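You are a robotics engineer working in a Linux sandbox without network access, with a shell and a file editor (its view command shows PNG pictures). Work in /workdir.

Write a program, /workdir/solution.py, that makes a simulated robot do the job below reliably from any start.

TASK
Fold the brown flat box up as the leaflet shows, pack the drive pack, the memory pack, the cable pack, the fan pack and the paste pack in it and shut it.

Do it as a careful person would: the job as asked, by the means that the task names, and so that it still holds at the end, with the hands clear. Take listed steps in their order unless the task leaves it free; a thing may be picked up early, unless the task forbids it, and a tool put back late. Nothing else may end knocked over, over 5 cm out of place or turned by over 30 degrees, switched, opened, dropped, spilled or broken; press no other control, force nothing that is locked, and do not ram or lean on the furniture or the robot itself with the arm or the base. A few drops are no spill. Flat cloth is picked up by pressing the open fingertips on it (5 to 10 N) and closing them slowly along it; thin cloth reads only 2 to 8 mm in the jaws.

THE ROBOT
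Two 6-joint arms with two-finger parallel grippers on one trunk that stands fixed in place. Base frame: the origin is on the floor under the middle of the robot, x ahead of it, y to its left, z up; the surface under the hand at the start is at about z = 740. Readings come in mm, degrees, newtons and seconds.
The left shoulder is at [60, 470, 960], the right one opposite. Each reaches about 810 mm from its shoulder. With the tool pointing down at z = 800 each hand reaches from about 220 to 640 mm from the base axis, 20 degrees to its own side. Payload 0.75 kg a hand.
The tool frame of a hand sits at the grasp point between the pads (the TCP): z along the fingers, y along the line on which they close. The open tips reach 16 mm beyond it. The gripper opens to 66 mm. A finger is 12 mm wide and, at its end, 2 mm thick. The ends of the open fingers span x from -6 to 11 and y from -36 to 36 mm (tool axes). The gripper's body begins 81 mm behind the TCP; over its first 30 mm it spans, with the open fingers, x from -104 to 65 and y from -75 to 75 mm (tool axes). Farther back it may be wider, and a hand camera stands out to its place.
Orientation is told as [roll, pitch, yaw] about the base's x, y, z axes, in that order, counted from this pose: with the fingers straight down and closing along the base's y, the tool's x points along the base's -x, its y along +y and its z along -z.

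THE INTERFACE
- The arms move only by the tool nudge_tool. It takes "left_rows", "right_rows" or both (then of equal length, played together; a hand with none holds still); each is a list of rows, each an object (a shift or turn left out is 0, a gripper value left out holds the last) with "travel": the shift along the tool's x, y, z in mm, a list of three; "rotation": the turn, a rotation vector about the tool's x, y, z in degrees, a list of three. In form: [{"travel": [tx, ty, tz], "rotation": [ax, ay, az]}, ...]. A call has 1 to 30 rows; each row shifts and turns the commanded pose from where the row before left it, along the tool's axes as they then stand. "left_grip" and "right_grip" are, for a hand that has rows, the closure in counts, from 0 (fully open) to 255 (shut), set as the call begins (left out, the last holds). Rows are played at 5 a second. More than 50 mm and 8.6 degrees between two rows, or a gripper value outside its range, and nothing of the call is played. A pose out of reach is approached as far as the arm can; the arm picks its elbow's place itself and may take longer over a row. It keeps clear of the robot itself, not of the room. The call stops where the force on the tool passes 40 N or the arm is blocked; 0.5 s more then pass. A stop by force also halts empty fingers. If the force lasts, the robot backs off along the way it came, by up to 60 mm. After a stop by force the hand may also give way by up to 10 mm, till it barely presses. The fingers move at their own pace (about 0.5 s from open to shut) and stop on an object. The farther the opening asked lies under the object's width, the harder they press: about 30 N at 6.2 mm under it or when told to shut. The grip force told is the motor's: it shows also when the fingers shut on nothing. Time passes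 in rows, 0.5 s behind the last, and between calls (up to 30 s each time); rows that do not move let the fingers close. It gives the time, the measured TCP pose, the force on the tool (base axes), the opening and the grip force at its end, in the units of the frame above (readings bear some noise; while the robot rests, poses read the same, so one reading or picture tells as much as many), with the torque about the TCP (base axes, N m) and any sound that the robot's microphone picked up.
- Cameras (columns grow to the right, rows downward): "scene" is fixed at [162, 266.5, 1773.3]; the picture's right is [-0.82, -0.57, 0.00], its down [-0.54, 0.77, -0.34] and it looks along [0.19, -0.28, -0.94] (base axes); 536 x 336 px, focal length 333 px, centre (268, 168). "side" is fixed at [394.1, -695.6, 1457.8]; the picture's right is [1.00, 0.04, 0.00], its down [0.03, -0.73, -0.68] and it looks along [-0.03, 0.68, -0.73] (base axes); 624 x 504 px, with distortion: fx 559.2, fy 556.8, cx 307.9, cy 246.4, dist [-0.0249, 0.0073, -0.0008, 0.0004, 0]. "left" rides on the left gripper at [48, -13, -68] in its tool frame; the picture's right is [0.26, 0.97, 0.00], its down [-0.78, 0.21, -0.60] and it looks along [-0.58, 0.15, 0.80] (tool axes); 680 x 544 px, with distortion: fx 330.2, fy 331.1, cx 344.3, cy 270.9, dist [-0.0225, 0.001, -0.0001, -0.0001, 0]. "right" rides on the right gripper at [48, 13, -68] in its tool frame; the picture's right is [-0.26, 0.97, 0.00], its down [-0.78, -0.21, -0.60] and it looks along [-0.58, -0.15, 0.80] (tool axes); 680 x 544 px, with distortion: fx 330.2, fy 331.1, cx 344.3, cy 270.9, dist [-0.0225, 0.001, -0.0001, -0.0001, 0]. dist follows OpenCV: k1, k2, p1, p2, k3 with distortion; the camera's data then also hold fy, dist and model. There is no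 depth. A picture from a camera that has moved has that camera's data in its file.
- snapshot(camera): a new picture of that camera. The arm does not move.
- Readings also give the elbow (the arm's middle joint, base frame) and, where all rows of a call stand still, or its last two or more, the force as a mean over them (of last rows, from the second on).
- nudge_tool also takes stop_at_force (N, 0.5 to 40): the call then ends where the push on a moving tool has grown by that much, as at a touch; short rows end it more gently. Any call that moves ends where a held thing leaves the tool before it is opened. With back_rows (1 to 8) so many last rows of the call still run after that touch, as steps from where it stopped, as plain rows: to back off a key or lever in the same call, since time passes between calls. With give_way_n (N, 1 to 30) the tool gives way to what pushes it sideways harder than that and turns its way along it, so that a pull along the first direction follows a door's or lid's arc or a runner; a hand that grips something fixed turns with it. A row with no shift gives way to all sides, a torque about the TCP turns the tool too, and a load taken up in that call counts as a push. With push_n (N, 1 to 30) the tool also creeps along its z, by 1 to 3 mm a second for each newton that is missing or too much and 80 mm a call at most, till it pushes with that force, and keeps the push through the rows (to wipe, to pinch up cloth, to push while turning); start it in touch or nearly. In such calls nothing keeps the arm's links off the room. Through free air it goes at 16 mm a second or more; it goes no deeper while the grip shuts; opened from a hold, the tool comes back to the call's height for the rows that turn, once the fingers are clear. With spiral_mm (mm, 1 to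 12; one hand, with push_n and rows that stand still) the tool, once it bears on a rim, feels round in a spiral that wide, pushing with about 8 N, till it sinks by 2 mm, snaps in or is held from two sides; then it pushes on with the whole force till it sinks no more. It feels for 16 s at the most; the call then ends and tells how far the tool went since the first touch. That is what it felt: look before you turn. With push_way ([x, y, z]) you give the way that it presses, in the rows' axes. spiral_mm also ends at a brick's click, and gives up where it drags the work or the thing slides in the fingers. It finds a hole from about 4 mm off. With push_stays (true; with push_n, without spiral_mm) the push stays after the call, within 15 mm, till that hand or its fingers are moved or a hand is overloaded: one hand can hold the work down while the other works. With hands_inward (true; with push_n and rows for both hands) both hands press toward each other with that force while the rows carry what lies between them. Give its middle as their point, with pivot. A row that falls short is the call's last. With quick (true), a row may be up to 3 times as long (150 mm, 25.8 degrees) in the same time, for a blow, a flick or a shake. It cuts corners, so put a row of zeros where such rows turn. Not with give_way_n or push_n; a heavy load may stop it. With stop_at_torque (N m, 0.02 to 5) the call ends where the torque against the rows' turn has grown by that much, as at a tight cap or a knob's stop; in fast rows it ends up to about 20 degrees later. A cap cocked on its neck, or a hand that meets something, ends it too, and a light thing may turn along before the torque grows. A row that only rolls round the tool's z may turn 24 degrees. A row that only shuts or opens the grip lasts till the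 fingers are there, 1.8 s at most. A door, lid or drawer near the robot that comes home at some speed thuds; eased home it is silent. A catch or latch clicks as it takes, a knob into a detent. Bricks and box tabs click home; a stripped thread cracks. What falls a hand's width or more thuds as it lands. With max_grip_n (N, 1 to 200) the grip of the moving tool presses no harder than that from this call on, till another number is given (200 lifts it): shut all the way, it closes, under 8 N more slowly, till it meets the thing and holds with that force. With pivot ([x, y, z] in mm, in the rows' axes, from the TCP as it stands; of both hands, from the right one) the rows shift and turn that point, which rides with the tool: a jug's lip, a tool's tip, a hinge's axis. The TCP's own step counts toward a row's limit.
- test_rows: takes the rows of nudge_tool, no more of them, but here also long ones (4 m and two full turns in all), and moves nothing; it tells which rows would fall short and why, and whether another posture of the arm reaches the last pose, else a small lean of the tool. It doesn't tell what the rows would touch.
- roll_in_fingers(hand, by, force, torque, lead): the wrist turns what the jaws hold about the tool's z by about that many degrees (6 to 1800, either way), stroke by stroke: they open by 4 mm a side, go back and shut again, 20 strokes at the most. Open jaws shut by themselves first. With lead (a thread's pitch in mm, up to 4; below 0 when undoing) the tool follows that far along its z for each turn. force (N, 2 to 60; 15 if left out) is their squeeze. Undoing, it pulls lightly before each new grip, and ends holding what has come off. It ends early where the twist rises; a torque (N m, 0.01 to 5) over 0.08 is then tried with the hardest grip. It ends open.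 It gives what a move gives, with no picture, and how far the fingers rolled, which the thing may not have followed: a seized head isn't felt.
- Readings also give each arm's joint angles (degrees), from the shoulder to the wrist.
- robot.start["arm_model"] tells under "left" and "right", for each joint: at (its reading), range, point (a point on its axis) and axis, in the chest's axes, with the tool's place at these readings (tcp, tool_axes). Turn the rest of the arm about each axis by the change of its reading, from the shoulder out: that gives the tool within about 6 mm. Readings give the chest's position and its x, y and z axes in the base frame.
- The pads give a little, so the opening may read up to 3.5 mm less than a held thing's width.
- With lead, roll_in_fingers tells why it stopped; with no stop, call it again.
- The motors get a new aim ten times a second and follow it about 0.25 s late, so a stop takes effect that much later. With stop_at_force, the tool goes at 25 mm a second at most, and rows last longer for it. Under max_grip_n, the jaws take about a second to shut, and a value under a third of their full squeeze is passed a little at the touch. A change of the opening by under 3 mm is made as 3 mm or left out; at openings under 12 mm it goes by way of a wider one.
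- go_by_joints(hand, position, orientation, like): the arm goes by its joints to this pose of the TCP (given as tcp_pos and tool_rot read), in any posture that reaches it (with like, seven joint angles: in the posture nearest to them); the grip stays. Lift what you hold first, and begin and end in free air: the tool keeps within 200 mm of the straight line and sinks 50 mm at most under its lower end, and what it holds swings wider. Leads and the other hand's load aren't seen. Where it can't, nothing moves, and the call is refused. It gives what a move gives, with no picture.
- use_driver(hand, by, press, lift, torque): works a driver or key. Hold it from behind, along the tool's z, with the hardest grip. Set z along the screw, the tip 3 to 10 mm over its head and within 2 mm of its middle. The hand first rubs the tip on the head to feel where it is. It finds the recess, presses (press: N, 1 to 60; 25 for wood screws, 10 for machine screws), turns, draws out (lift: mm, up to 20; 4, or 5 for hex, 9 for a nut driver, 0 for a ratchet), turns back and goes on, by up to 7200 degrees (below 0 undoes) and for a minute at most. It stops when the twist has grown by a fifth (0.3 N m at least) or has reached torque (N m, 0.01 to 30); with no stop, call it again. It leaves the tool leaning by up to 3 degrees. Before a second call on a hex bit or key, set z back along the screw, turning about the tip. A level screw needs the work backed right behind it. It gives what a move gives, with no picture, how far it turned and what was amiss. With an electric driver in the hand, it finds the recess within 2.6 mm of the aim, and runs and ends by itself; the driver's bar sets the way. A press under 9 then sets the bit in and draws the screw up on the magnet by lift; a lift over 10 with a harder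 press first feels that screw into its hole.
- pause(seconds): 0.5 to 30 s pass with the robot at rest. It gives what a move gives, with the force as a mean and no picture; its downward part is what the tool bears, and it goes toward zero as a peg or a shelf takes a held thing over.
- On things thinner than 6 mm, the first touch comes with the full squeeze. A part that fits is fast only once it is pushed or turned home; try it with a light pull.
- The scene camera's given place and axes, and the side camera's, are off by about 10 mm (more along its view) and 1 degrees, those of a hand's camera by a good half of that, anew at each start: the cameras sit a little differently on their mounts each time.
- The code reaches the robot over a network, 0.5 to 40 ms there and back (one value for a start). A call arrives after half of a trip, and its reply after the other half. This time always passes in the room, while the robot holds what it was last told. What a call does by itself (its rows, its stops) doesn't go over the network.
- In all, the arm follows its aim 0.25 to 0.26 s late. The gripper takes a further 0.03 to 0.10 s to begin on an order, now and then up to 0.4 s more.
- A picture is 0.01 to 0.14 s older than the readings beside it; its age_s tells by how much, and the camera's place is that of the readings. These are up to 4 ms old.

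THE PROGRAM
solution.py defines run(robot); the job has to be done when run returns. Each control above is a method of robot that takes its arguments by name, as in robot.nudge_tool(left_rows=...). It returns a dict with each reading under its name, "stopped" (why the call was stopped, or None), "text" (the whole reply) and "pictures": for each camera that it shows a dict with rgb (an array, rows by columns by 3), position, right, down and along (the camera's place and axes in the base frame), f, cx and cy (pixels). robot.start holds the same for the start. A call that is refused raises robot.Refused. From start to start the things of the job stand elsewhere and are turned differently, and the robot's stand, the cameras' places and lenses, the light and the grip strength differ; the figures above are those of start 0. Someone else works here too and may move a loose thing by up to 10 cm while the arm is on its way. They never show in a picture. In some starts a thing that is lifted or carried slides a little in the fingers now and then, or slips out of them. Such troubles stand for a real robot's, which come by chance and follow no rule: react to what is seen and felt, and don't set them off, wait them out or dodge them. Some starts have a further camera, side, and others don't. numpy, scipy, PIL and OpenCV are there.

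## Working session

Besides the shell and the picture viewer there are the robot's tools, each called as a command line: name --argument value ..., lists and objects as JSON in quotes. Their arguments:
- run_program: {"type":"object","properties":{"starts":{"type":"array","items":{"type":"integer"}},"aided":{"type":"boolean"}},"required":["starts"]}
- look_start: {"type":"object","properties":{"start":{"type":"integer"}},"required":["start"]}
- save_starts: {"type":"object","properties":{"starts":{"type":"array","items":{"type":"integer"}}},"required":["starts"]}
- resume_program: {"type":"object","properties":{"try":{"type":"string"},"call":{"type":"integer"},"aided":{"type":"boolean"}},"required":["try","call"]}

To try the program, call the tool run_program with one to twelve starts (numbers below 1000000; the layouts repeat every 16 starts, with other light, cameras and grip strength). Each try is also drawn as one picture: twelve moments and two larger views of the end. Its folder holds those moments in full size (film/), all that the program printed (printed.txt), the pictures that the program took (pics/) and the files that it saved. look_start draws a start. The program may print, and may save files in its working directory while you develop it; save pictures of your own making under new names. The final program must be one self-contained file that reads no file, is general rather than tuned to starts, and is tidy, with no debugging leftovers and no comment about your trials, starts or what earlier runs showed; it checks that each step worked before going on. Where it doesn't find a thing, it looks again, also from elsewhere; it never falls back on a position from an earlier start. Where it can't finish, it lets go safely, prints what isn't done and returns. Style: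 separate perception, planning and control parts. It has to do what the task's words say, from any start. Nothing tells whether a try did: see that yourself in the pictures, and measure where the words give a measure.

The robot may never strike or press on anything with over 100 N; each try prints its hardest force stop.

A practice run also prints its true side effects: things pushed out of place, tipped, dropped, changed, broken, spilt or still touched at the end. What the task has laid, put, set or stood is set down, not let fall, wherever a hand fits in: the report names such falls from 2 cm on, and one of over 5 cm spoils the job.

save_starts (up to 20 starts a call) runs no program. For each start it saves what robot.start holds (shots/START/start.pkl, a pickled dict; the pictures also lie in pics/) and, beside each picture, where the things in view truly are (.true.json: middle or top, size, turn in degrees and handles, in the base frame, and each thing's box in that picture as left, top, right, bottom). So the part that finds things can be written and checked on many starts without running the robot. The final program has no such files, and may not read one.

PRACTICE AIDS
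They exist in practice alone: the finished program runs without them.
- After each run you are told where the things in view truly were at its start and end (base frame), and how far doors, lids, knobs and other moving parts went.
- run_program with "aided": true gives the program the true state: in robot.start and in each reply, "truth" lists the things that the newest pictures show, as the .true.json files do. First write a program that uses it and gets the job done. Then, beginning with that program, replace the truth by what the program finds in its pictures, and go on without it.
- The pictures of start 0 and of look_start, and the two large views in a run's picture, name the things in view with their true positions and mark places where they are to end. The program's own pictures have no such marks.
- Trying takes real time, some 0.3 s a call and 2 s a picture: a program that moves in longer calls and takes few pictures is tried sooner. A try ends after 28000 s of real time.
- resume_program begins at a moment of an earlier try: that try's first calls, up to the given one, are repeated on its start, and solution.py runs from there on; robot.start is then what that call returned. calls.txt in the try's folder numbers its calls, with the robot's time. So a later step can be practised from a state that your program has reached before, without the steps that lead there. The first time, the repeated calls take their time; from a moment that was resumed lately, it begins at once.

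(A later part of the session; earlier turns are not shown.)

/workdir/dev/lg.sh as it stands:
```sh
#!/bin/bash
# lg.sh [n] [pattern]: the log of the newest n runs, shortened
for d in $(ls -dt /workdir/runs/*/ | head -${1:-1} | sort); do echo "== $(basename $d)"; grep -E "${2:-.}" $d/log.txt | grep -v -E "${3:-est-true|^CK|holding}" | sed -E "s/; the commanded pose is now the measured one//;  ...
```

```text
truly, parts that move: brown flat box left lid wing turns from 90 (shut) to 0 (open) degrees: 0 at the start, 0 to 155.4 on the way, 90.7 at the end; brown flat box left back ear turns from 90 (shut) to 0 (open) degrees: 0 at the start, -19.3 to 165.2 on the way, 94.7 at the end; brown flat box lid turns from 90 (shut) to 0 (open) degrees: 0 at the start, -1.9 to 93.6 on the way, 93.6 at the end; brown flat box left side turns from 90 (shut) to 0 (open) degrees: 0 at the start, 0 to 143.2 on the way, 89.8 at the end; brown flat box back wall turns from 90 (shut) to 0 (open) degrees: -0 at the start, -0 to 90.7 on the way, 88.7 at the end; brown flat box left front ear turns from 90 (shut) to 0 (open) degrees: -0 at the start, -19.3 to 149.9 on the way, 89.6 at the end; brown flat box lid flap turns from 90 (shut) to 0 (open) degrees: 0 at the start, 0 to 113 on the way, 86.4 at the end; brown flat box front wall turns from 90 (shut) to 0 (open) degrees: -0 at the start, -0 to 90.5 on the way, 89.5 at the end

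start 60: the program ran to its end; ended at 869 s after 575 calls; force stops 0; side effects: none; picture: runs/066_start60/film.png
truly, at the start (base frame, mm): brown flat box middle [444.0, -90.0, 741.0], turned 2.0 degrees; drive pack middle [395.0, 388.0, 748.0], turned -70.0 degrees; brown flat box inside top [444.0, -89.0, 743.0], turned 2.0 degrees; memory pack middle [558.0, 321.0, 748.0], turned 99.0 degrees; cable pack middle [494.0, -427.0, 749.0], turned 166.0 degrees; fan pack middle [357.0, -381.0, 749.0], turned -12.0 degrees; paste pack middle [448.0, 538.0, 749.0], turned -42.0 degrees; brown flat box left lid wing middle [318.0, 129.0, 741.0], turned to 0.0 degrees (shut 90.0, open 0.0); brown flat box lid flap middle [431.0, 234.0, 741.0], turned to 0.0 degrees (shut 90.0, open 0.0); brown flat box lid middle [435.0, 131.0, 741.0], turned to 0.0 degrees (shut 90.0, open 0.0); brown flat box left side middle [316.0, -96.0, 741.0], turned to 0.0 degrees (shut 90.0, open 0.0); brown flat box left back ear middle [312.0, 17.0, 741.0], turned to 0.0 degrees (shut 90.0, open 0.0); brown flat box left front ear middle [321.0, -208.0, 741.0], turned to -0.0 degrees (shut 90.0, open 0.0); brown flat box back wall middle [440.0, 23.0, 741.0], turned to -0.0 degrees (shut 90.0, open 0.0); brown flat box right lid wing middle [553.0, 139.0, 741.0], turned to 0.0 degrees (shut 90.0, open 0.0); brown flat box front wall middle [449.0, -204.0, 741.0], turned to -0.0 degrees (shut 90.0, open 0.0)
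truly, at the end (base frame, mm): brown flat box middle [415.0, -84.0, 741.0], turned 0.0 degrees; drive pack middle [402.0, -85.0, 751.0], turned 180.0 degrees; brown flat box inside top [415.0, -82.0, 743.0], turned 0.0 degrees; memory pack middle [359.0, -81.0, 751.0], turned 180.0 degrees; cable pack middle [468.0, -81.0, 752.0], turned -1.0 degrees; fan pack middle [363.0, -82.0, 769.0], turned -179.0 degrees; paste pack middle [418.0, -84.0, 769.0], turned -180.0 degrees; brown flat box left lid wing middle [319.0, -80.0, 770.0], turned to 92.7 degrees (shut 90.0, open 0.0); brown flat box left side middle [313.0, -85.0, 768.0], turned to 89.8 degrees (shut 90.0, open 0.0); brown flat box lid middle [415.0, -77.0, 791.0], turned to 94.3 degrees (shut 90.0, open 0.0); brown flat box left back ear middle [342.0, -2.0, 768.0], turned to 92.4 degrees (shut 90.0, open 0.0); brown flat box left front ear middle [343.0, -168.0, 768.0], turned to 89.6 degrees (shut 90.0, open 0.0); brown flat box wall top middle [416.0, -167.0, 795.0], turned to 86.8 degrees (shut 90.0, open 0.0); brown flat box inner wall middle [415.0, -164.0, 769.0], turned to 92.4 degrees (shut 90.0, open 0.0); brown flat box lid flap middle [415.0, -159.0, 766.0], turned to 85.6 degrees (shut 90.0, open 0.0); brown flat box back wall middle [414.0, 4.0, 768.0], turned to 88.1 degrees (shut 90.0, open 0.0)
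truly, parts that move: brown flat box left lid wing turns from 90 (shut) to 0 (open) degrees: 0 at the start, 0 to 158.6 on the way, 92.7 at the end; brown flat box lid flap turns from 90 (shut) to 0 (open) degrees: 0 at the start, 0 to 108.4 on the way, 85.6 at the end; brown flat box lid turns from 90 (shut) to 0 (open) degrees: 0 at the start, -2.9 to 94.3 on the way, 94.3 at the end; brown flat box left side turns from 90 (shut) to 0 (open) degrees: 0 at the start, -0.1 to 154.1 on the way, 89.8 at the end; brown flat box left back ear turns from 90 (shut) to 0 (open) degrees: 0 at the start, -56.1 to 167.7 on the way, 92.4 at the end; brown flat box left front ear turns from 90 (shut) to 0 (open) degrees: -0 at the start, -56.1 to 148.2 on the way, 89.6 at the end; brown flat box back wall turns from 90 (shut) to 0 (open) degrees: -0 at the start, -0 to 90.6 on the way, 88.1 at the end; brown flat box right lid wing turns from 90 (shut) to 0 (open) degrees: 0 at the start, 0 to 157.8 on the way, 91.9 at the end

start 61: the program ran to its end; ended at 956 s after 648 calls; force stops 0; side effects: none; picture: runs/066_start61/film.png
truly, at the start (base frame, mm): brown flat box middle [369.0, -12.0, 741.0], turned 15.0 degrees; drive pack middle [549.0, 269.0, 748.0], turned 71.0 degrees; brown flat box inside top [368.0, -11.0, 743.0], turned 15.0 degrees; memory pack middle [262.0, 401.0, 748.0], turned -110.0 degrees; cable pack middle [526.0, -467.0, 749.0], turned 130.0 degrees; fan pack middle [375.0, -380.0, 749.0], turned 14.0 degrees; paste pack middle [463.0, 424.0, 749.0], turned -145.0 degrees; brown flat box front wall middle [398.0, -122.0, 741.0], turned to -0.0 degrees (shut 90.0, open 0.0); brown flat box left front ear middle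 [274.0, -154.0, 741.0], turned to -0.0 degrees (shut 90.0, open 0.0); brown flat box wall top middle [406.0, -151.0, 741.0], turned to -0.0 degrees (shut 90.0, open 0.0); brown flat box inner wall middle [413.0, -179.0, 741.0], turned to -0.0 degrees (shut 90.0, open 0.0); brown flat box lid middle [311.0, 202.0, 741.0], turned to 0.0 degrees (shut 90.0, open 0.0); brown flat box right lid wing middle [424.0, 235.0, 741.0], turned to 0.0 degrees (shut 90.0, open 0.0); brown flat box left side middle [245.0, -45.0, 741.0], turned to 0.0 degrees (shut 90.0, open 0.0); brown flat box back wall middle [339.0, 97.0, 741.0], turned to -0.0 degrees (shut 90.0, open 0.0); brown flat box right back ear middle [463.0, 130.0, 741.0], turned to 0.0 degrees (shut 90.0, open 0.0)
truly, at the end (base frame, mm): brown flat box middle [423.0, -77.0, 741.0], turned 3.0 degrees; drive pack middle [420.0, -81.0, 751.0], turned 2.0 degrees; brown flat box inside top [423.0, -75.0, 743.0], turned 3.0 degrees; memory pack middle [367.0, -80.0, 751.0], turned 3.0 degrees; cable pack middle [476.0, -75.0, 752.0], turned -179.0 degrees; fan pack middle [371.0, -79.0, 768.0], turned 3.0 degrees; paste pack middle [425.0, -81.0, 769.0], turned 3.0 degrees; brown flat box left lid wing middle [328.0, -77.0, 771.0], turned to 95.0 degrees (shut 90.0, open 0.0); brown flat box left side middle [322.0, -82.0, 768.0], turned to 89.8 degrees (shut 90.0, open 0.0); brown flat box lid middle [423.0, -70.0, 791.0], turned to 94.2 degrees (shut 90.0, open 0.0); brown flat box left back ear middle [347.0, 1.0, 768.0], turned to 92.9 degrees (shut 90.0, open 0.0); brown flat box left front ear middle [355.0, -164.0, 768.0], turned to 89.6 degrees (shut 90.0, open 0.0); brown flat box wall top middle [427.0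, -160.0, 795.0], turned to 87.3 degrees (shut 90.0, open 0.0); brown flat box back wall middle [419.0, 11.0, 768.0], turned to 88.1 degrees (shut 90.0, open 0.0); brown flat box inner wall middle [427.0, -156.0, 769.0], turned to 92.0 degrees (shut 90.0, open 0.0); brown flat box lid flap middle [427.0, -152.0, 766.0], turned to 85.6 degrees (shut 90.0, open 0.0)
truly, parts that move: brown flat box front wall turns from 90 (shut) to 0 (open) degrees: -0 at the start, -0 to 90.5 on the way, 89.5 at the end; brown flat box left front ear turns from 90 (shut) to 0 (open) degrees: -0 at the start, -62.2 to 150.3 on the way, 89.6 at the end; brown flat box wall top turns from 90 (shut) to 0 (open) degrees: -0 at the start, -0.1 to 97.2 on the way, 87.3 at the end; brown flat box inner wall turns from 90 (shut) to 0 (open) degrees: -0 at the start, -0 to 110.4 on the way, 92 at the end; brown flat box lid turns from 90 (shut) to 0 (open) degrees: 0 at the start, -2.3 to 94.2 on the way, 94.2 at the end; brown flat box right lid wing turns from 90 (shut) to 0 (open) degrees: 0 at the start, 0 to 156.7 on the way, 91.4 at the end; brown flat box left side turns from 90 (shut) to 0 (open) degrees: 0 at the start, 0 to 156 on the way, 89.8 at the end; brown flat box back wall turns from 90 (shut) to 0 (open) degrees: -0 at the start, -0 to 90.7 on the way, 88.1 at the end

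start 62: the program ran to its end; ended at 1032 s after 697 calls; force stops 0; side effects: none; picture: runs/066_start62/film.png
truly, at the start (base frame, mm): brown flat box middle [424.0, -179.0, 741.0], turned 7.0 degrees; drive pack middle [555.0, 237.0, 748.0], turned 166.0 degrees; brown flat box inside top [424.0, -178.0, 743.0], turned 7.0 degrees; memory pack middle [425.0, 242.0, 748.0], turned -132.0 degrees; cable pack middle [678.0, -376.0, 749.0], turned -105.0 degrees; fan pack middle [430.0, -530.0, 749.0], turned 98.0 degrees; paste pack middle [465.0, 352.0, 749.0], turned -80.0 degrees; brown flat box left side middle [297.0, -194.0, 741.0], turned to 0.0 degrees (shut 90.0, open 0.0); brown flat box lid middle [399.0, 41.0, 741.0], turned to 0.0 degrees (shut 90.0, open 0.0); brown flat box left lid wing middle [281.0, 30.0, 741.0], turned to 0.0 degrees (shut 90.0, open 0.0); brown flat box lid flap middle [387.0, 143.0, 741.0], turned to 0.0 degrees (shut 90.0, open 0.0); brown flat box front wall middle [437.0, -292.0, 741.0], turned to -0.0 degrees (shut 90.0, open 0.0); brown flat box left front ear middle [310.0, -306.0, 741.0], turned to -0.0 degrees (shut 90.0, open 0.0); brown flat box back wall middle [411.0, -67.0, 741.0], turned to -0.0 degrees (shut 90.0, open 0.0); brown flat box wall top middle [441.0, -321.0, 741.0], turned to -0.0 degrees (shut 90.0, open 0.0); brown flat box left back ear middle [284.0, -82.0, 741.0], turned to 0.0 degrees (shut 90.0, open 0.0)
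truly, at the end (base frame, mm): brown flat box middle [405.0, -76.0, 741.0], turned 14.0 degrees; drive pack middle [408.0, -79.0, 751.0], turned 13.0 degrees; brown flat box inside top [405.0, -75.0, 743.0], turned 14.0 degrees; memory pack middle [353.0, -97.0, 751.0], turned 14.0 degrees; cable pack middle [457.0, -59.0, 752.0], turned 14.0 degrees; paste pack middle [409.0, -84.0, 769.0], turned 14.0 degrees; brown flat box left lid wing middle [311.0, -95.0, 771.0], turned to 93.6 degrees (shut 90.0, open 0.0); brown flat box left side middle [307.0, -101.0, 768.0], turned to 89.7 degrees (shut 90.0, open 0.0); brown flat box left back ear middle [315.0, -15.0, 768.0], turned to 93.3 degrees (shut 90.0, open 0.0); brown flat box lid middle [404.0, -70.0, 791.0], turned to 94.1 degrees (shut 90.0, open 0.0); brown flat box left front ear middle [355.0, -175.0, 768.0], turned to 89.6 degrees (shut 90.0, open 0.0); brown flat box wall top middle [425.0, -157.0, 795.0], turned to 81.3 degrees (shut 90.0, open 0.0); brown flat box back wall middle [384.0, 9.0, 768.0], turned to 88.2 degrees (shut 90.0, open 0.0); brown flat box inner wall middle [425.0, -154.0, 769.0], turned to 97.8 degrees (shut 90.0, open 0.0); brown flat box lid flap middle [423.0, -149.0, 766.0], turned to 85.7 degrees (shut 90.0, open 0.0); brown flat box front wall middle [426.0, -160.0, 768.0], turned to 89.5 degrees (shut 90.0, open 0.0)
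truly, parts that move: brown flat box left side turns from 90 (shut) to 0 (open) degrees: 0 at the start, 0 to 138.5 on the way, 89.7 at the end; brown flat box lid turns from 90 (shut) to 0 (open) degrees: 0 at the start, -4.6 to 94.1 on the way, 94.1 at the end; brown flat box left lid wing turns from 90 (shut) to 0 (open) degrees: 0 at the start, 0 to 159.5 on the way, 93.6 at the end; brown flat box lid flap turns from 90 (shut) to 0 (open) degrees: 0 at the start, 0 to 108.6 on the way, 85.7 at the end; brown flat box front wall turns from 90 (shut) to 0 (open) degrees: -0 at the start, -0 to 90.5 on the way, 89.5 at the end; brown flat box left front ear turns from 90 (shut) to 0 (open) degrees: -0 at the start, -8 to 148.7 on the way, 89.6 at the end; brown flat box back wall turns from 90 (shut) to 0 (open) degrees: -0 at the start, -0 to 90.6 on the way, 88.2 at the end; brown flat box wall top turns from 90 (shut) to 0 (open) degrees: -0 at the start, -0.1 to 97.3 on the way, 81.3 at the end

start 63: the program ran to its end; ended at 980 s after 663 calls; force stops 0; side effects: none; picture: runs/066_start63/film.png
truly, at the start (base frame, mm): brown flat box middle [389.0, -100.0, 741.0], turned -1.0 degrees; drive pack middle [450.0, 342.0, 748.0], turned -125.0 degrees; brown flat box inside top [389.0, -98.0, 743.0], turned -1.0 degrees; memory pack middle [512.0, 554.0, 748.0], turned -124.0 degrees; cable pack middle [561.0, -376.0, 749.0], turned -34.0 degrees; fan pack middle [298.0, -350.0, 749.0], turned -119.0 degrees; paste pack middle [466.0, 464.0, 749.0], turned -94.0 degrees; brown flat box left side middle [261.0, -97.0, 741.0], turned to 0.0 degrees (shut 90.0, open 0.0); brown flat box front wall middle [386.0, -213.0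, 741.0], turned to -0.0 degrees (shut 90.0, open 0.0); brown flat box left front ear middle [258.0, -209.0, 741.0], turned to -0.0 degrees (shut 90.0, open 0.0); brown flat box wall top middle [385.0, -243.0, 741.0], turned to -0.0 degrees (shut 90.0, open 0.0); brown flat box lid flap middle [397.0, 225.0, 741.0], turned to 0.0 degrees (shut 90.0, open 0.0); brown flat box inner wall middle [385.0, -272.0, 741.0], turned to -0.0 degrees (shut 90.0, open 0.0); brown flat box lid middle [394.0, 121.0, 741.0], turned to 0.0 degrees (shut 90.0, open 0.0); brown flat box back wall middle [392.0, 14.0, 741.0], turned to -0.0 degrees (shut 90.0, open 0.0); brown flat box left back ear middle [264.0, 16.0, 741.0], turned to 0.0 degrees (shut 90.0, open 0.0)
truly, at the end (base frame, mm): brown flat box middle [422.0, -75.0, 741.0], turned -2.0 degrees; drive pack middle [421.0, -74.0, 751.0], turned -172.0 degrees; brown flat box inside top [422.0, -74.0, 743.0], turned -2.0 degrees; memory pack middle [367.0, -79.0, 751.0], turned -2.0 degrees; cable pack middle [477.0, -73.0, 752.0], turned 177.0 degrees; fan pack middle [370.0, -73.0, 768.0], turned -2.0 degrees; paste pack middle [423.0, -80.0, 769.0], turned -1.0 degrees; brown flat box left lid wing middle [327.0, -69.0, 772.0], turned to 94.6 degrees (shut 90.0, open 0.0); brown flat box left side middle [320.0, -72.0, 768.0], turned to 89.7 degrees (shut 90.0, open 0.0); brown flat box lid middle [422.0, -69.0, 792.0], turned to 93.2 degrees (shut 90.0, open 0.0); brown flat box left back ear middle [352.0, 8.0, 768.0], turned to 94.2 degrees (shut 90.0, open 0.0); brown flat box left front ear middle [347.0, -156.0, 768.0], turned to 89.6 degrees (shut 90.0, open 0.0); brown flat box wall top middle [419.0, -159.0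, 795.0], turned to 86.9 degrees (shut 90.0, open 0.0); brown flat box lid flap middle [420.0, -151.0, 768.0], turned to 86.7 degrees (shut 90.0, open 0.0); brown flat box inner wall middle [419.0, -155.0, 769.0], turned to 92.3 degrees (shut 90.0, open 0.0); brown flat box back wall middle [425.0, 12.0, 768.0], turned to 88.2 degrees (shut 90.0, open 0.0)
truly, parts that move: brown flat box left side turns from 90 (shut) to 0 (open) degrees: 0 at the start, 0 to 126 on the way, 89.7 at the end; brown flat box front wall turns from 90 (shut) to 0 (open) degrees: -0 at the start, -0 to 90.5 on the way, 89.5 at the end; brown flat box left front ear turns from 90 (shut) to 0 (open) degrees: -0 at the start, -0 to 153.3 on the way, 89.6 at the end; brown flat box wall top turns from 90 (shut) to 0 (open) degrees: -0 at the start, -0.3 to 97 on the way, 86.9 at the end; brown flat box lid flap turns from 90 (shut) to 0 (open) degrees: 0 at the start, 0 to 116.7 on the way, 86.7 at the end; brown flat box inner wall turns from 90 (shut) to 0 (open) degrees: -0 at the start, -0.1 to 111.9 on the way, 92.3 at the end; brown flat box lid turns from 90 (shut) to 0 (open) degrees: 0 at the start, -2.2 to 93.2 on the way, 93.2 at the end; brown flat box back wall turns from 90 (shut) to 0 (open) degrees: -0 at the start, -0 to 90.6 on the way, 88.2 at the end

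start 64: the program ran to its end; ended at 1011 s after 673 calls; force stops 0; side effects: none; picture: runs/066_start64/film.png
truly, at the start (base frame, mm): brown flat box middle [399.0, -46.0, 741.0], turned 10.0 degrees; drive pack middle [545.0, 363.0, 748.0], turned 126.0 degrees; brown flat box inside top [399.0, -44.0, 743.0], turned 10.0 degrees; memory pack middle [636.0, 197.0, 748.0], turned 166.0 degrees; cable pack middle [371.0, -332.0, 749.0], turned -174.0 degrees; fan pack middle [598.0, -342.0, 749.0], turned 22.0 degrees; paste pack middle [362.0, 427.0, 749.0], turned -118.0 degrees; brown flat box lid middle [362.0, 172.0, 741.0], turned to 0.0 degrees (shut 90.0, open 0.0); brown flat box back wall middle [380.0, 66.0, 741.0], turned to -0.0 degrees (shut 90.0, open 0.0); brown flat box left lid wing middle [245.0, 156.0, 741.0], turned to 0.0 degrees (shut 90.0, open 0.0); brown flat box left front ear middle [292.0, -178.0, 741.0], turned to -0.0 degrees (shut 90.0, open 0.0); brown flat box left back ear middle [254.0, 44.0, 741.0], turned to 0.0 degrees (shut 90.0, open 0.0); brown flat box lid flap middle [344.0, 274.0, 741.0], turned to 0.0 degrees (shut 90.0, open 0.0); brown flat box left side middle [273.0, -67.0, 741.0], turned to 0.0 degrees (shut 90.0, open 0.0); brown flat box front wall middle [418.0, -158.0, 741.0], turned to -0.0 degrees (shut 90.0, open 0.0); brown flat box wall top middle [423.0, -187.0, 741.0], turned to -0.0 degrees (shut 90.0, open 0.0)
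truly, at the end (base frame, mm): brown flat box middle [422.0, -57.0, 741.0], turned 4.0 degrees; drive pack middle [422.0, -58.0, 751.0], turned 5.0 degrees; brown flat box inside top [421.0, -55.0, 743.0], turned 4.0 degrees; memory pack middle [364.0, -53.0, 751.0], turned -174.0 degrees; cable pack middle [477.0, -48.0, 752.0], turned -175.0 degrees; fan pack middle [372.0, -60.0, 768.0], turned 5.0 degrees; paste pack middle [423.0, -59.0, 769.0], turned 6.0 degrees; brown flat box left lid wing middle [326.0, -61.0, 771.0], turned to 94.6 degrees (shut 90.0, open 0.0); brown flat box left side middle [320.0, -65.0, 768.0], turned to 89.8 degrees (shut 90.0, open 0.0); brown flat box lid middle [421.0, -51.0, 791.0], turned to 93.2 degrees (shut 90.0, open 0.0); brown flat box left back ear middle [343.0, 17.0, 768.0], turned to 96.6 degrees (shut 90.0, open 0.0); brown flat box left front ear middle [356.0, -145.0, 768.0], turned to 89.6 degrees (shut 90.0, open 0.0); brown flat box wall top middle [428.0, -140.0, 795.0], turned to 85.7 degrees (shut 90.0, open 0.0); brown flat box inner wall middle [428.0, -136.0, 769.0], turned to 93.5 degrees (shut 90.0, open 0.0); brown flat box lid flap middle [427.0, -132.0, 766.0], turned to 86.8 degrees (shut 90.0, open 0.0); brown flat box back wall middle [415.0, 30.0, 768.0], turned to 89.1 degrees (shut 90.0, open 0.0)
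truly, parts that move: brown flat box lid turns from 90 (shut) to 0 (open) degrees: 0 at the start, -3.4 to 93.2 on the way, 93.2 at the end; brown flat box back wall turns from 90 (shut) to 0 (open) degrees: -0 at the start, -0 to 90.6 on the way, 89.1 at the end; brown flat box left lid wing turns from 90 (shut) to 0 (open) degrees: 0 at the start, 0 to 161.4 on the way, 94.6 at the end; brown flat box left front ear turns from 90 (shut) to 0 (open) degrees: -0 at the start, -67.2 to 153.1 on the way, 89.6 at the end; brown flat box left back ear turns from 90 (shut) to 0 (open) degrees: 0 at the start, -67.1 to 166.7 on the way, 96.6 at the end; brown flat box lid flap turns from 90 (shut) to 0 (open) degrees: 0 at the start, 0 to 114.5 on the way, 86.8 at the end; brown flat box left side turns from 90 (shut) to 0 (open) degrees: 0 at the start, 0 to 157.5 on the way, 89.8 at the end; brown flat box front wall turns from 90 (shut) to 0 (open) degrees: -0 at the start, -0 to 90.6 on the way, 89.5 at the end

start 65: the program ran to its end; ended at 974 s after 648 calls; force stops 0; side effects: none; picture: runs/066_start65/film.png
truly, at the start (base frame, mm): brown flat box middle [411.0, -69.0, 741.0], turned -12.0 degrees; drive pack middle [428.0, 339.0, 748.0], turned -74.0 degrees; brown flat box inside top [412.0, -67.0, 743.0], turned -12.0 degrees; memory pack middle [293.0, 329.0, 748.0], turned -3.0 degrees; cable pack middle [481.0, -332.0, 749.0], turned -141.0 degrees; fan pack middle [430.0, -488.0, 749.0], turned 110.0 degrees; paste pack middle [575.0, 380.0, 749.0], turned -101.0 degrees; brown flat box left front ear middle [263.0, -153.0, 741.0], turned to -0.0 degrees (shut 90.0, open 0.0); brown flat box front wall middle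 [388.0, -180.0, 741.0], turned to -0.0 degrees (shut 90.0, open 0.0); brown flat box left side middle [286.0, -42.0, 741.0], turned to 0.0 degrees (shut 90.0, open 0.0); brown flat box wall top middle [381.0, -209.0, 741.0], turned to -0.0 degrees (shut 90.0, open 0.0); brown flat box inner wall middle [375.0, -238.0, 741.0], turned to -0.0 degrees (shut 90.0, open 0.0); brown flat box left back ear middle [309.0, 68.0, 741.0], turned to 0.0 degrees (shut 90.0, open 0.0); brown flat box back wall middle [435.0, 42.0, 741.0], turned to -0.0 degrees (shut 90.0, open 0.0); brown flat box right front ear middle [513.0, -206.0, 741.0], turned to -0.0 degrees (shut 90.0, open 0.0); brown flat box right side middle [537.0, -96.0, 741.0], turned to 0.0 degrees (shut 90.0, open 0.0)
truly, at the end (base frame, mm): brown flat box middle [424.0, -87.0, 741.0], turned 2.0 degrees; drive pack middle [425.0, -97.0, 751.0], turned 2.0 degrees; brown flat box inside top [424.0, -86.0, 743.0], turned 2.0 degrees; memory pack middle [366.0, -93.0, 751.0], turned 2.0 degrees; cable pack middle [477.0, -81.0, 752.0], turned 1.0 degrees; fan pack middle [374.0, -84.0, 768.0], turned 2.0 degrees; paste pack middle [427.0, -87.0, 769.0], turned -178.0 degrees; brown flat box left lid wing middle [327.0, -86.0, 770.0], turned to 90.9 degrees (shut 90.0, open 0.0); brown flat box left side middle [323.0, -91.0, 768.0], turned to 89.7 degrees (shut 90.0, open 0.0); brown flat box lid middle [424.0, -80.0, 791.0], turned to 94.4 degrees (shut 90.0, open 0.0); brown flat box left back ear middle [349.0, -7.0, 768.0], turned to 91.1 degrees (shut 90.0, open 0.0); brown flat box left front ear middle [355.0, -173.0, 768.0], turned to 89.6 degrees (shut 90.0, open 0.0); brown flat box wall top middle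 [427.0, -171.0, 795.0], turned to 85.5 degrees (shut 90.0, open 0.0); brown flat box back wall middle [421.0, 0.0, 768.0], turned to 87.9 degrees (shut 90.0, open 0.0); brown flat box inner wall middle [427.0, -167.0, 769.0], turned to 93.8 degrees (shut 90.0, open 0.0); brown flat box lid flap middle [427.0, -162.0, 766.0], turned to 85.4 degrees (shut 90.0, open 0.0)
truly, parts that move: brown flat box left front ear turns from 90 (shut) to 0 (open) degrees: -0 at the start, -69.1 to 148.9 on the way, 89.6 at the end; brown flat box front wall turns from 90 (shut) to 0 (open) degrees: -0 at the start, -0 to 90.5 on the way, 89.5 at the end; brown flat box left side turns from 90 (shut) to 0 (open) degrees: 0 at the start, 0 to 158 on the way, 89.7 at the end; brown flat box wall top turns from 90 (shut) to 0 (open) degrees: -0 at the start, -0 to 97 on the way, 85.5 at the end; brown flat box inner wall turns from 90 (shut) to 0 (open) degrees: -0 at the start, -0 to 111.3 on the way, 93.8 at the end; brown flat box left back ear turns from 90 (shut) to 0 (open) degrees: 0 at the start, -69 to 167.5 on the way, 91.1 at the end; brown flat box back wall turns from 90 (shut) to 0 (open) degrees: -0 at the start, -0 to 90.6 on the way, 87.9 at the end; brown flat box right front ear turns from 90 (shut) to 0 (open) degrees: -0 at the start, -72 to 153.9 on the way, 89.6 at the end
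```

```bash
cd /workdir && W=150 dev/lg.sh 12 'FAILED|GIVEN|NOFIT|stopped|Error|ROUTE.* -|DONE' zzz | grep -v 'left the tool' | uniq -c; grep -h 'packed fan' runs/066_start62/log.txt | cut -c1-160
```

```text
      1 == 066_start54
      1 FAILED: the fingers closed to 0.0 mm at the memory pack
      1 DONE 959.4 653 188
      1 == 066_start55
      1 DONE 896.3 599 177
      1 == 066_start56
      1  !! 138 ['stopped in row 19 (right hand): the force on the tool passed its limit at 40 N ']
      1 FAILED: the arms were stopped (stopped in row 19 (right hand): the force on the tool passed its limit at 40 N )
      1 DONE 920.6 618 185
      1 == 066_start57
      1 DONE 907.7 625 177
      1 == 066_start58
      1 DONE 879.9 599 175
      1 == 066_start59
      1 FAILED: the fingers closed to 0.0 mm at the memory pack
      1 DONE 991.8 684 199
      1 == 066_start60
      1 DONE 868.8 575 175
      1 == 066_start61
      1 FAILED: the fingers closed to 0.0 mm at the cable pack
      1 DONE 955.4 648 186
      1 == 066_start62
      1 DONE 1031.5 697 194
      1 == 066_start63
      1 DONE 980.2 663 188
      1 == 066_start64
      1 DONE 1010.9 673 190
      1 == 066_start65
      1 DONE 973.5 648 185
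packed fan [-50.6  -1.  -91.5] true [358.0, -83.0, 768.0] 105.0 tilt 0
```

```bash
cd /workdir && grep -n -B9 -A5 'FAILED' runs/066_start56/log.txt | cut -c1-190; for s in 54 59 61; do grep -B4 -A8 'FAILED' runs/066_start$s/log.txt | grep -E 'see|gripped|find|FAILED' | cut -c1-170; done; grep -E 'pressed|off tip' runs/066_start62/log.txt | cut -c1-170
```

```text
50-[117] over 8 tip(r35,139° y-55) F19,7 w66/0 | (408, -124, 741, 13, 0) -side=46 +bear=-16 +fear=-16 +side=142
51-[118] over 13 tip(r35,142° y-55) F16,9 w66/0 | (408, -124, 741, 13, 0) -side=46 +bear=-21 +fear=-21 +side=144
52-[127] t=203 SURVEY [ 406 -122   13] e [-1.9  2.3 -0.4] mf 0.002 m 0.36/691 side+=88 fe+=-14 be+=-12(-12)
53-CK 04 127
54->> raising side- worth 12.4
55-right room 20.0 pen 11.2 hold None 19.9 10.8
56-[131]   look est-true [-2.2  2.4 -0.4] mf 0.005 m 0.28/298
57-[136]   look est-true [-1.8  2.1 -0.3] mf 0.006 m 0.25/280
58-  !! 138 ['stopped in row 19 (right hand): the force on the tool passed its limit at 40 N (the readings are from after the stop); the commanded pose is now the measured one']
59:FAILED: the arms were stopped (stopped in row 19 (right hand): the force on the tool passed its limit at 40 N (the readings are from after the stop); the commanded pose is now the measure
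60-[138] failed (419, -114, 742, 18, 0) -bear=-9 -side=95 +fear=-12 +side=86
61-[147] t=231 SURVEY [439 -93  24] e [-1.2  1.6 -0.2] mf 0.002 m 0.35/618 side-=59(59) fe-=-0(-0) be-=-8(-8)
62-CK 06 147
63->> raising side- worth 16.5
64-right room 20.0 pen 6.0 hold None 20.0 11.5
[503] see memory 0.94 [319.  376.9  70.4] true [320.0, 379.0, 748.0] -109.0 tilt 0
   gripped 0.0 2.4 inhand [-17. -55.   9.] tilt 0
FAILED: the fingers closed to 0.0 mm at the memory pack
find memory 0.8 [321. 314.  70.]
[524] see memory 0.94 [319.4 313.6  73. ] true [321.0, 316.0, 748.0] -106.0 tilt 0
   gripped 38.4 13.1 inhand [ 4.  2. 12.] tilt 0
[492] see memory 0.93 [299.5 372.6  68.5] true [304.0, 369.0, 748.0] 68.0 tilt 0
   gripped 0.0 21.3 inhand [53. 17. 20.] tilt 0
FAILED: the fingers closed to 0.0 mm at the memory pack
find memory 0.8 [255. 410.  70.]
[523] see cable 0.95 [ 520.5 -470.   131. ] true [526.0, -467.0, 749.0] 130.0 tilt 0
   gripped 0.0 18.3 inhand [-11.  61.   8.] tilt 0
FAILED: the fingers closed to 0.0 mm at the cable pack
find cable 0.7 [ 486. -415.  130.]
[543] see cable 0.95 [ 486.2 -416.7  126.5] true [492.0, -414.0, 749.0] 126.0 tilt 0
   gripped 40.7 13.1 inhand [-2. -2. 11.] tilt 0
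[322] pressed tip(r52,87° y15) F-1,23 w0/26 | (434, -34, 741, 1, 0) bwall=2 fwall=90 innerwall=102 -bear=96 -fear=90 -side=88 +fear=90 +side=90 walltop=78
[323] off tip(r77,91° y19) F1,-4 w0/25 | (434, -34, 742, 1, 0) bwall=2 fwall=90 innerwall=101 -bear=96 -fear=90 -side=88 +fear=90 +side=90 walltop=78
[325] pressed tip(r54,89° y16) F5,27 w0/26 | (434, -34, 741, 1, 0) bwall=2 fwall=90 innerwall=99 -bear=96 -fear=90 -side=89 +fear=90 +side=90 walltop=80
[326] off tip(r77,94° y21) F0,-4 w0/26 | (434, -35, 742, 1, 0) bwall=2 fwall=90 innerwall=99 -bear=96 -fear=90 -side=89 +fear=90 +side=90 walltop=80
[328] pressed tip(r54,92° y18) F-3,30 w0/26 | (434, -35, 741, 1, 0) bwall=2 fwall=90 innerwall=98 -bear=96 -fear=90 -side=89 +fear=90 +side=90 walltop=81
[329] off tip(r75,94° y20) F-0,-5 w0/26 | (434, -35, 742, 1, 0) bwall=2 fwall=90 innerwall=97 -bear=96 -fear=90 -side=89 +fear=90 +side=90 walltop=82
```

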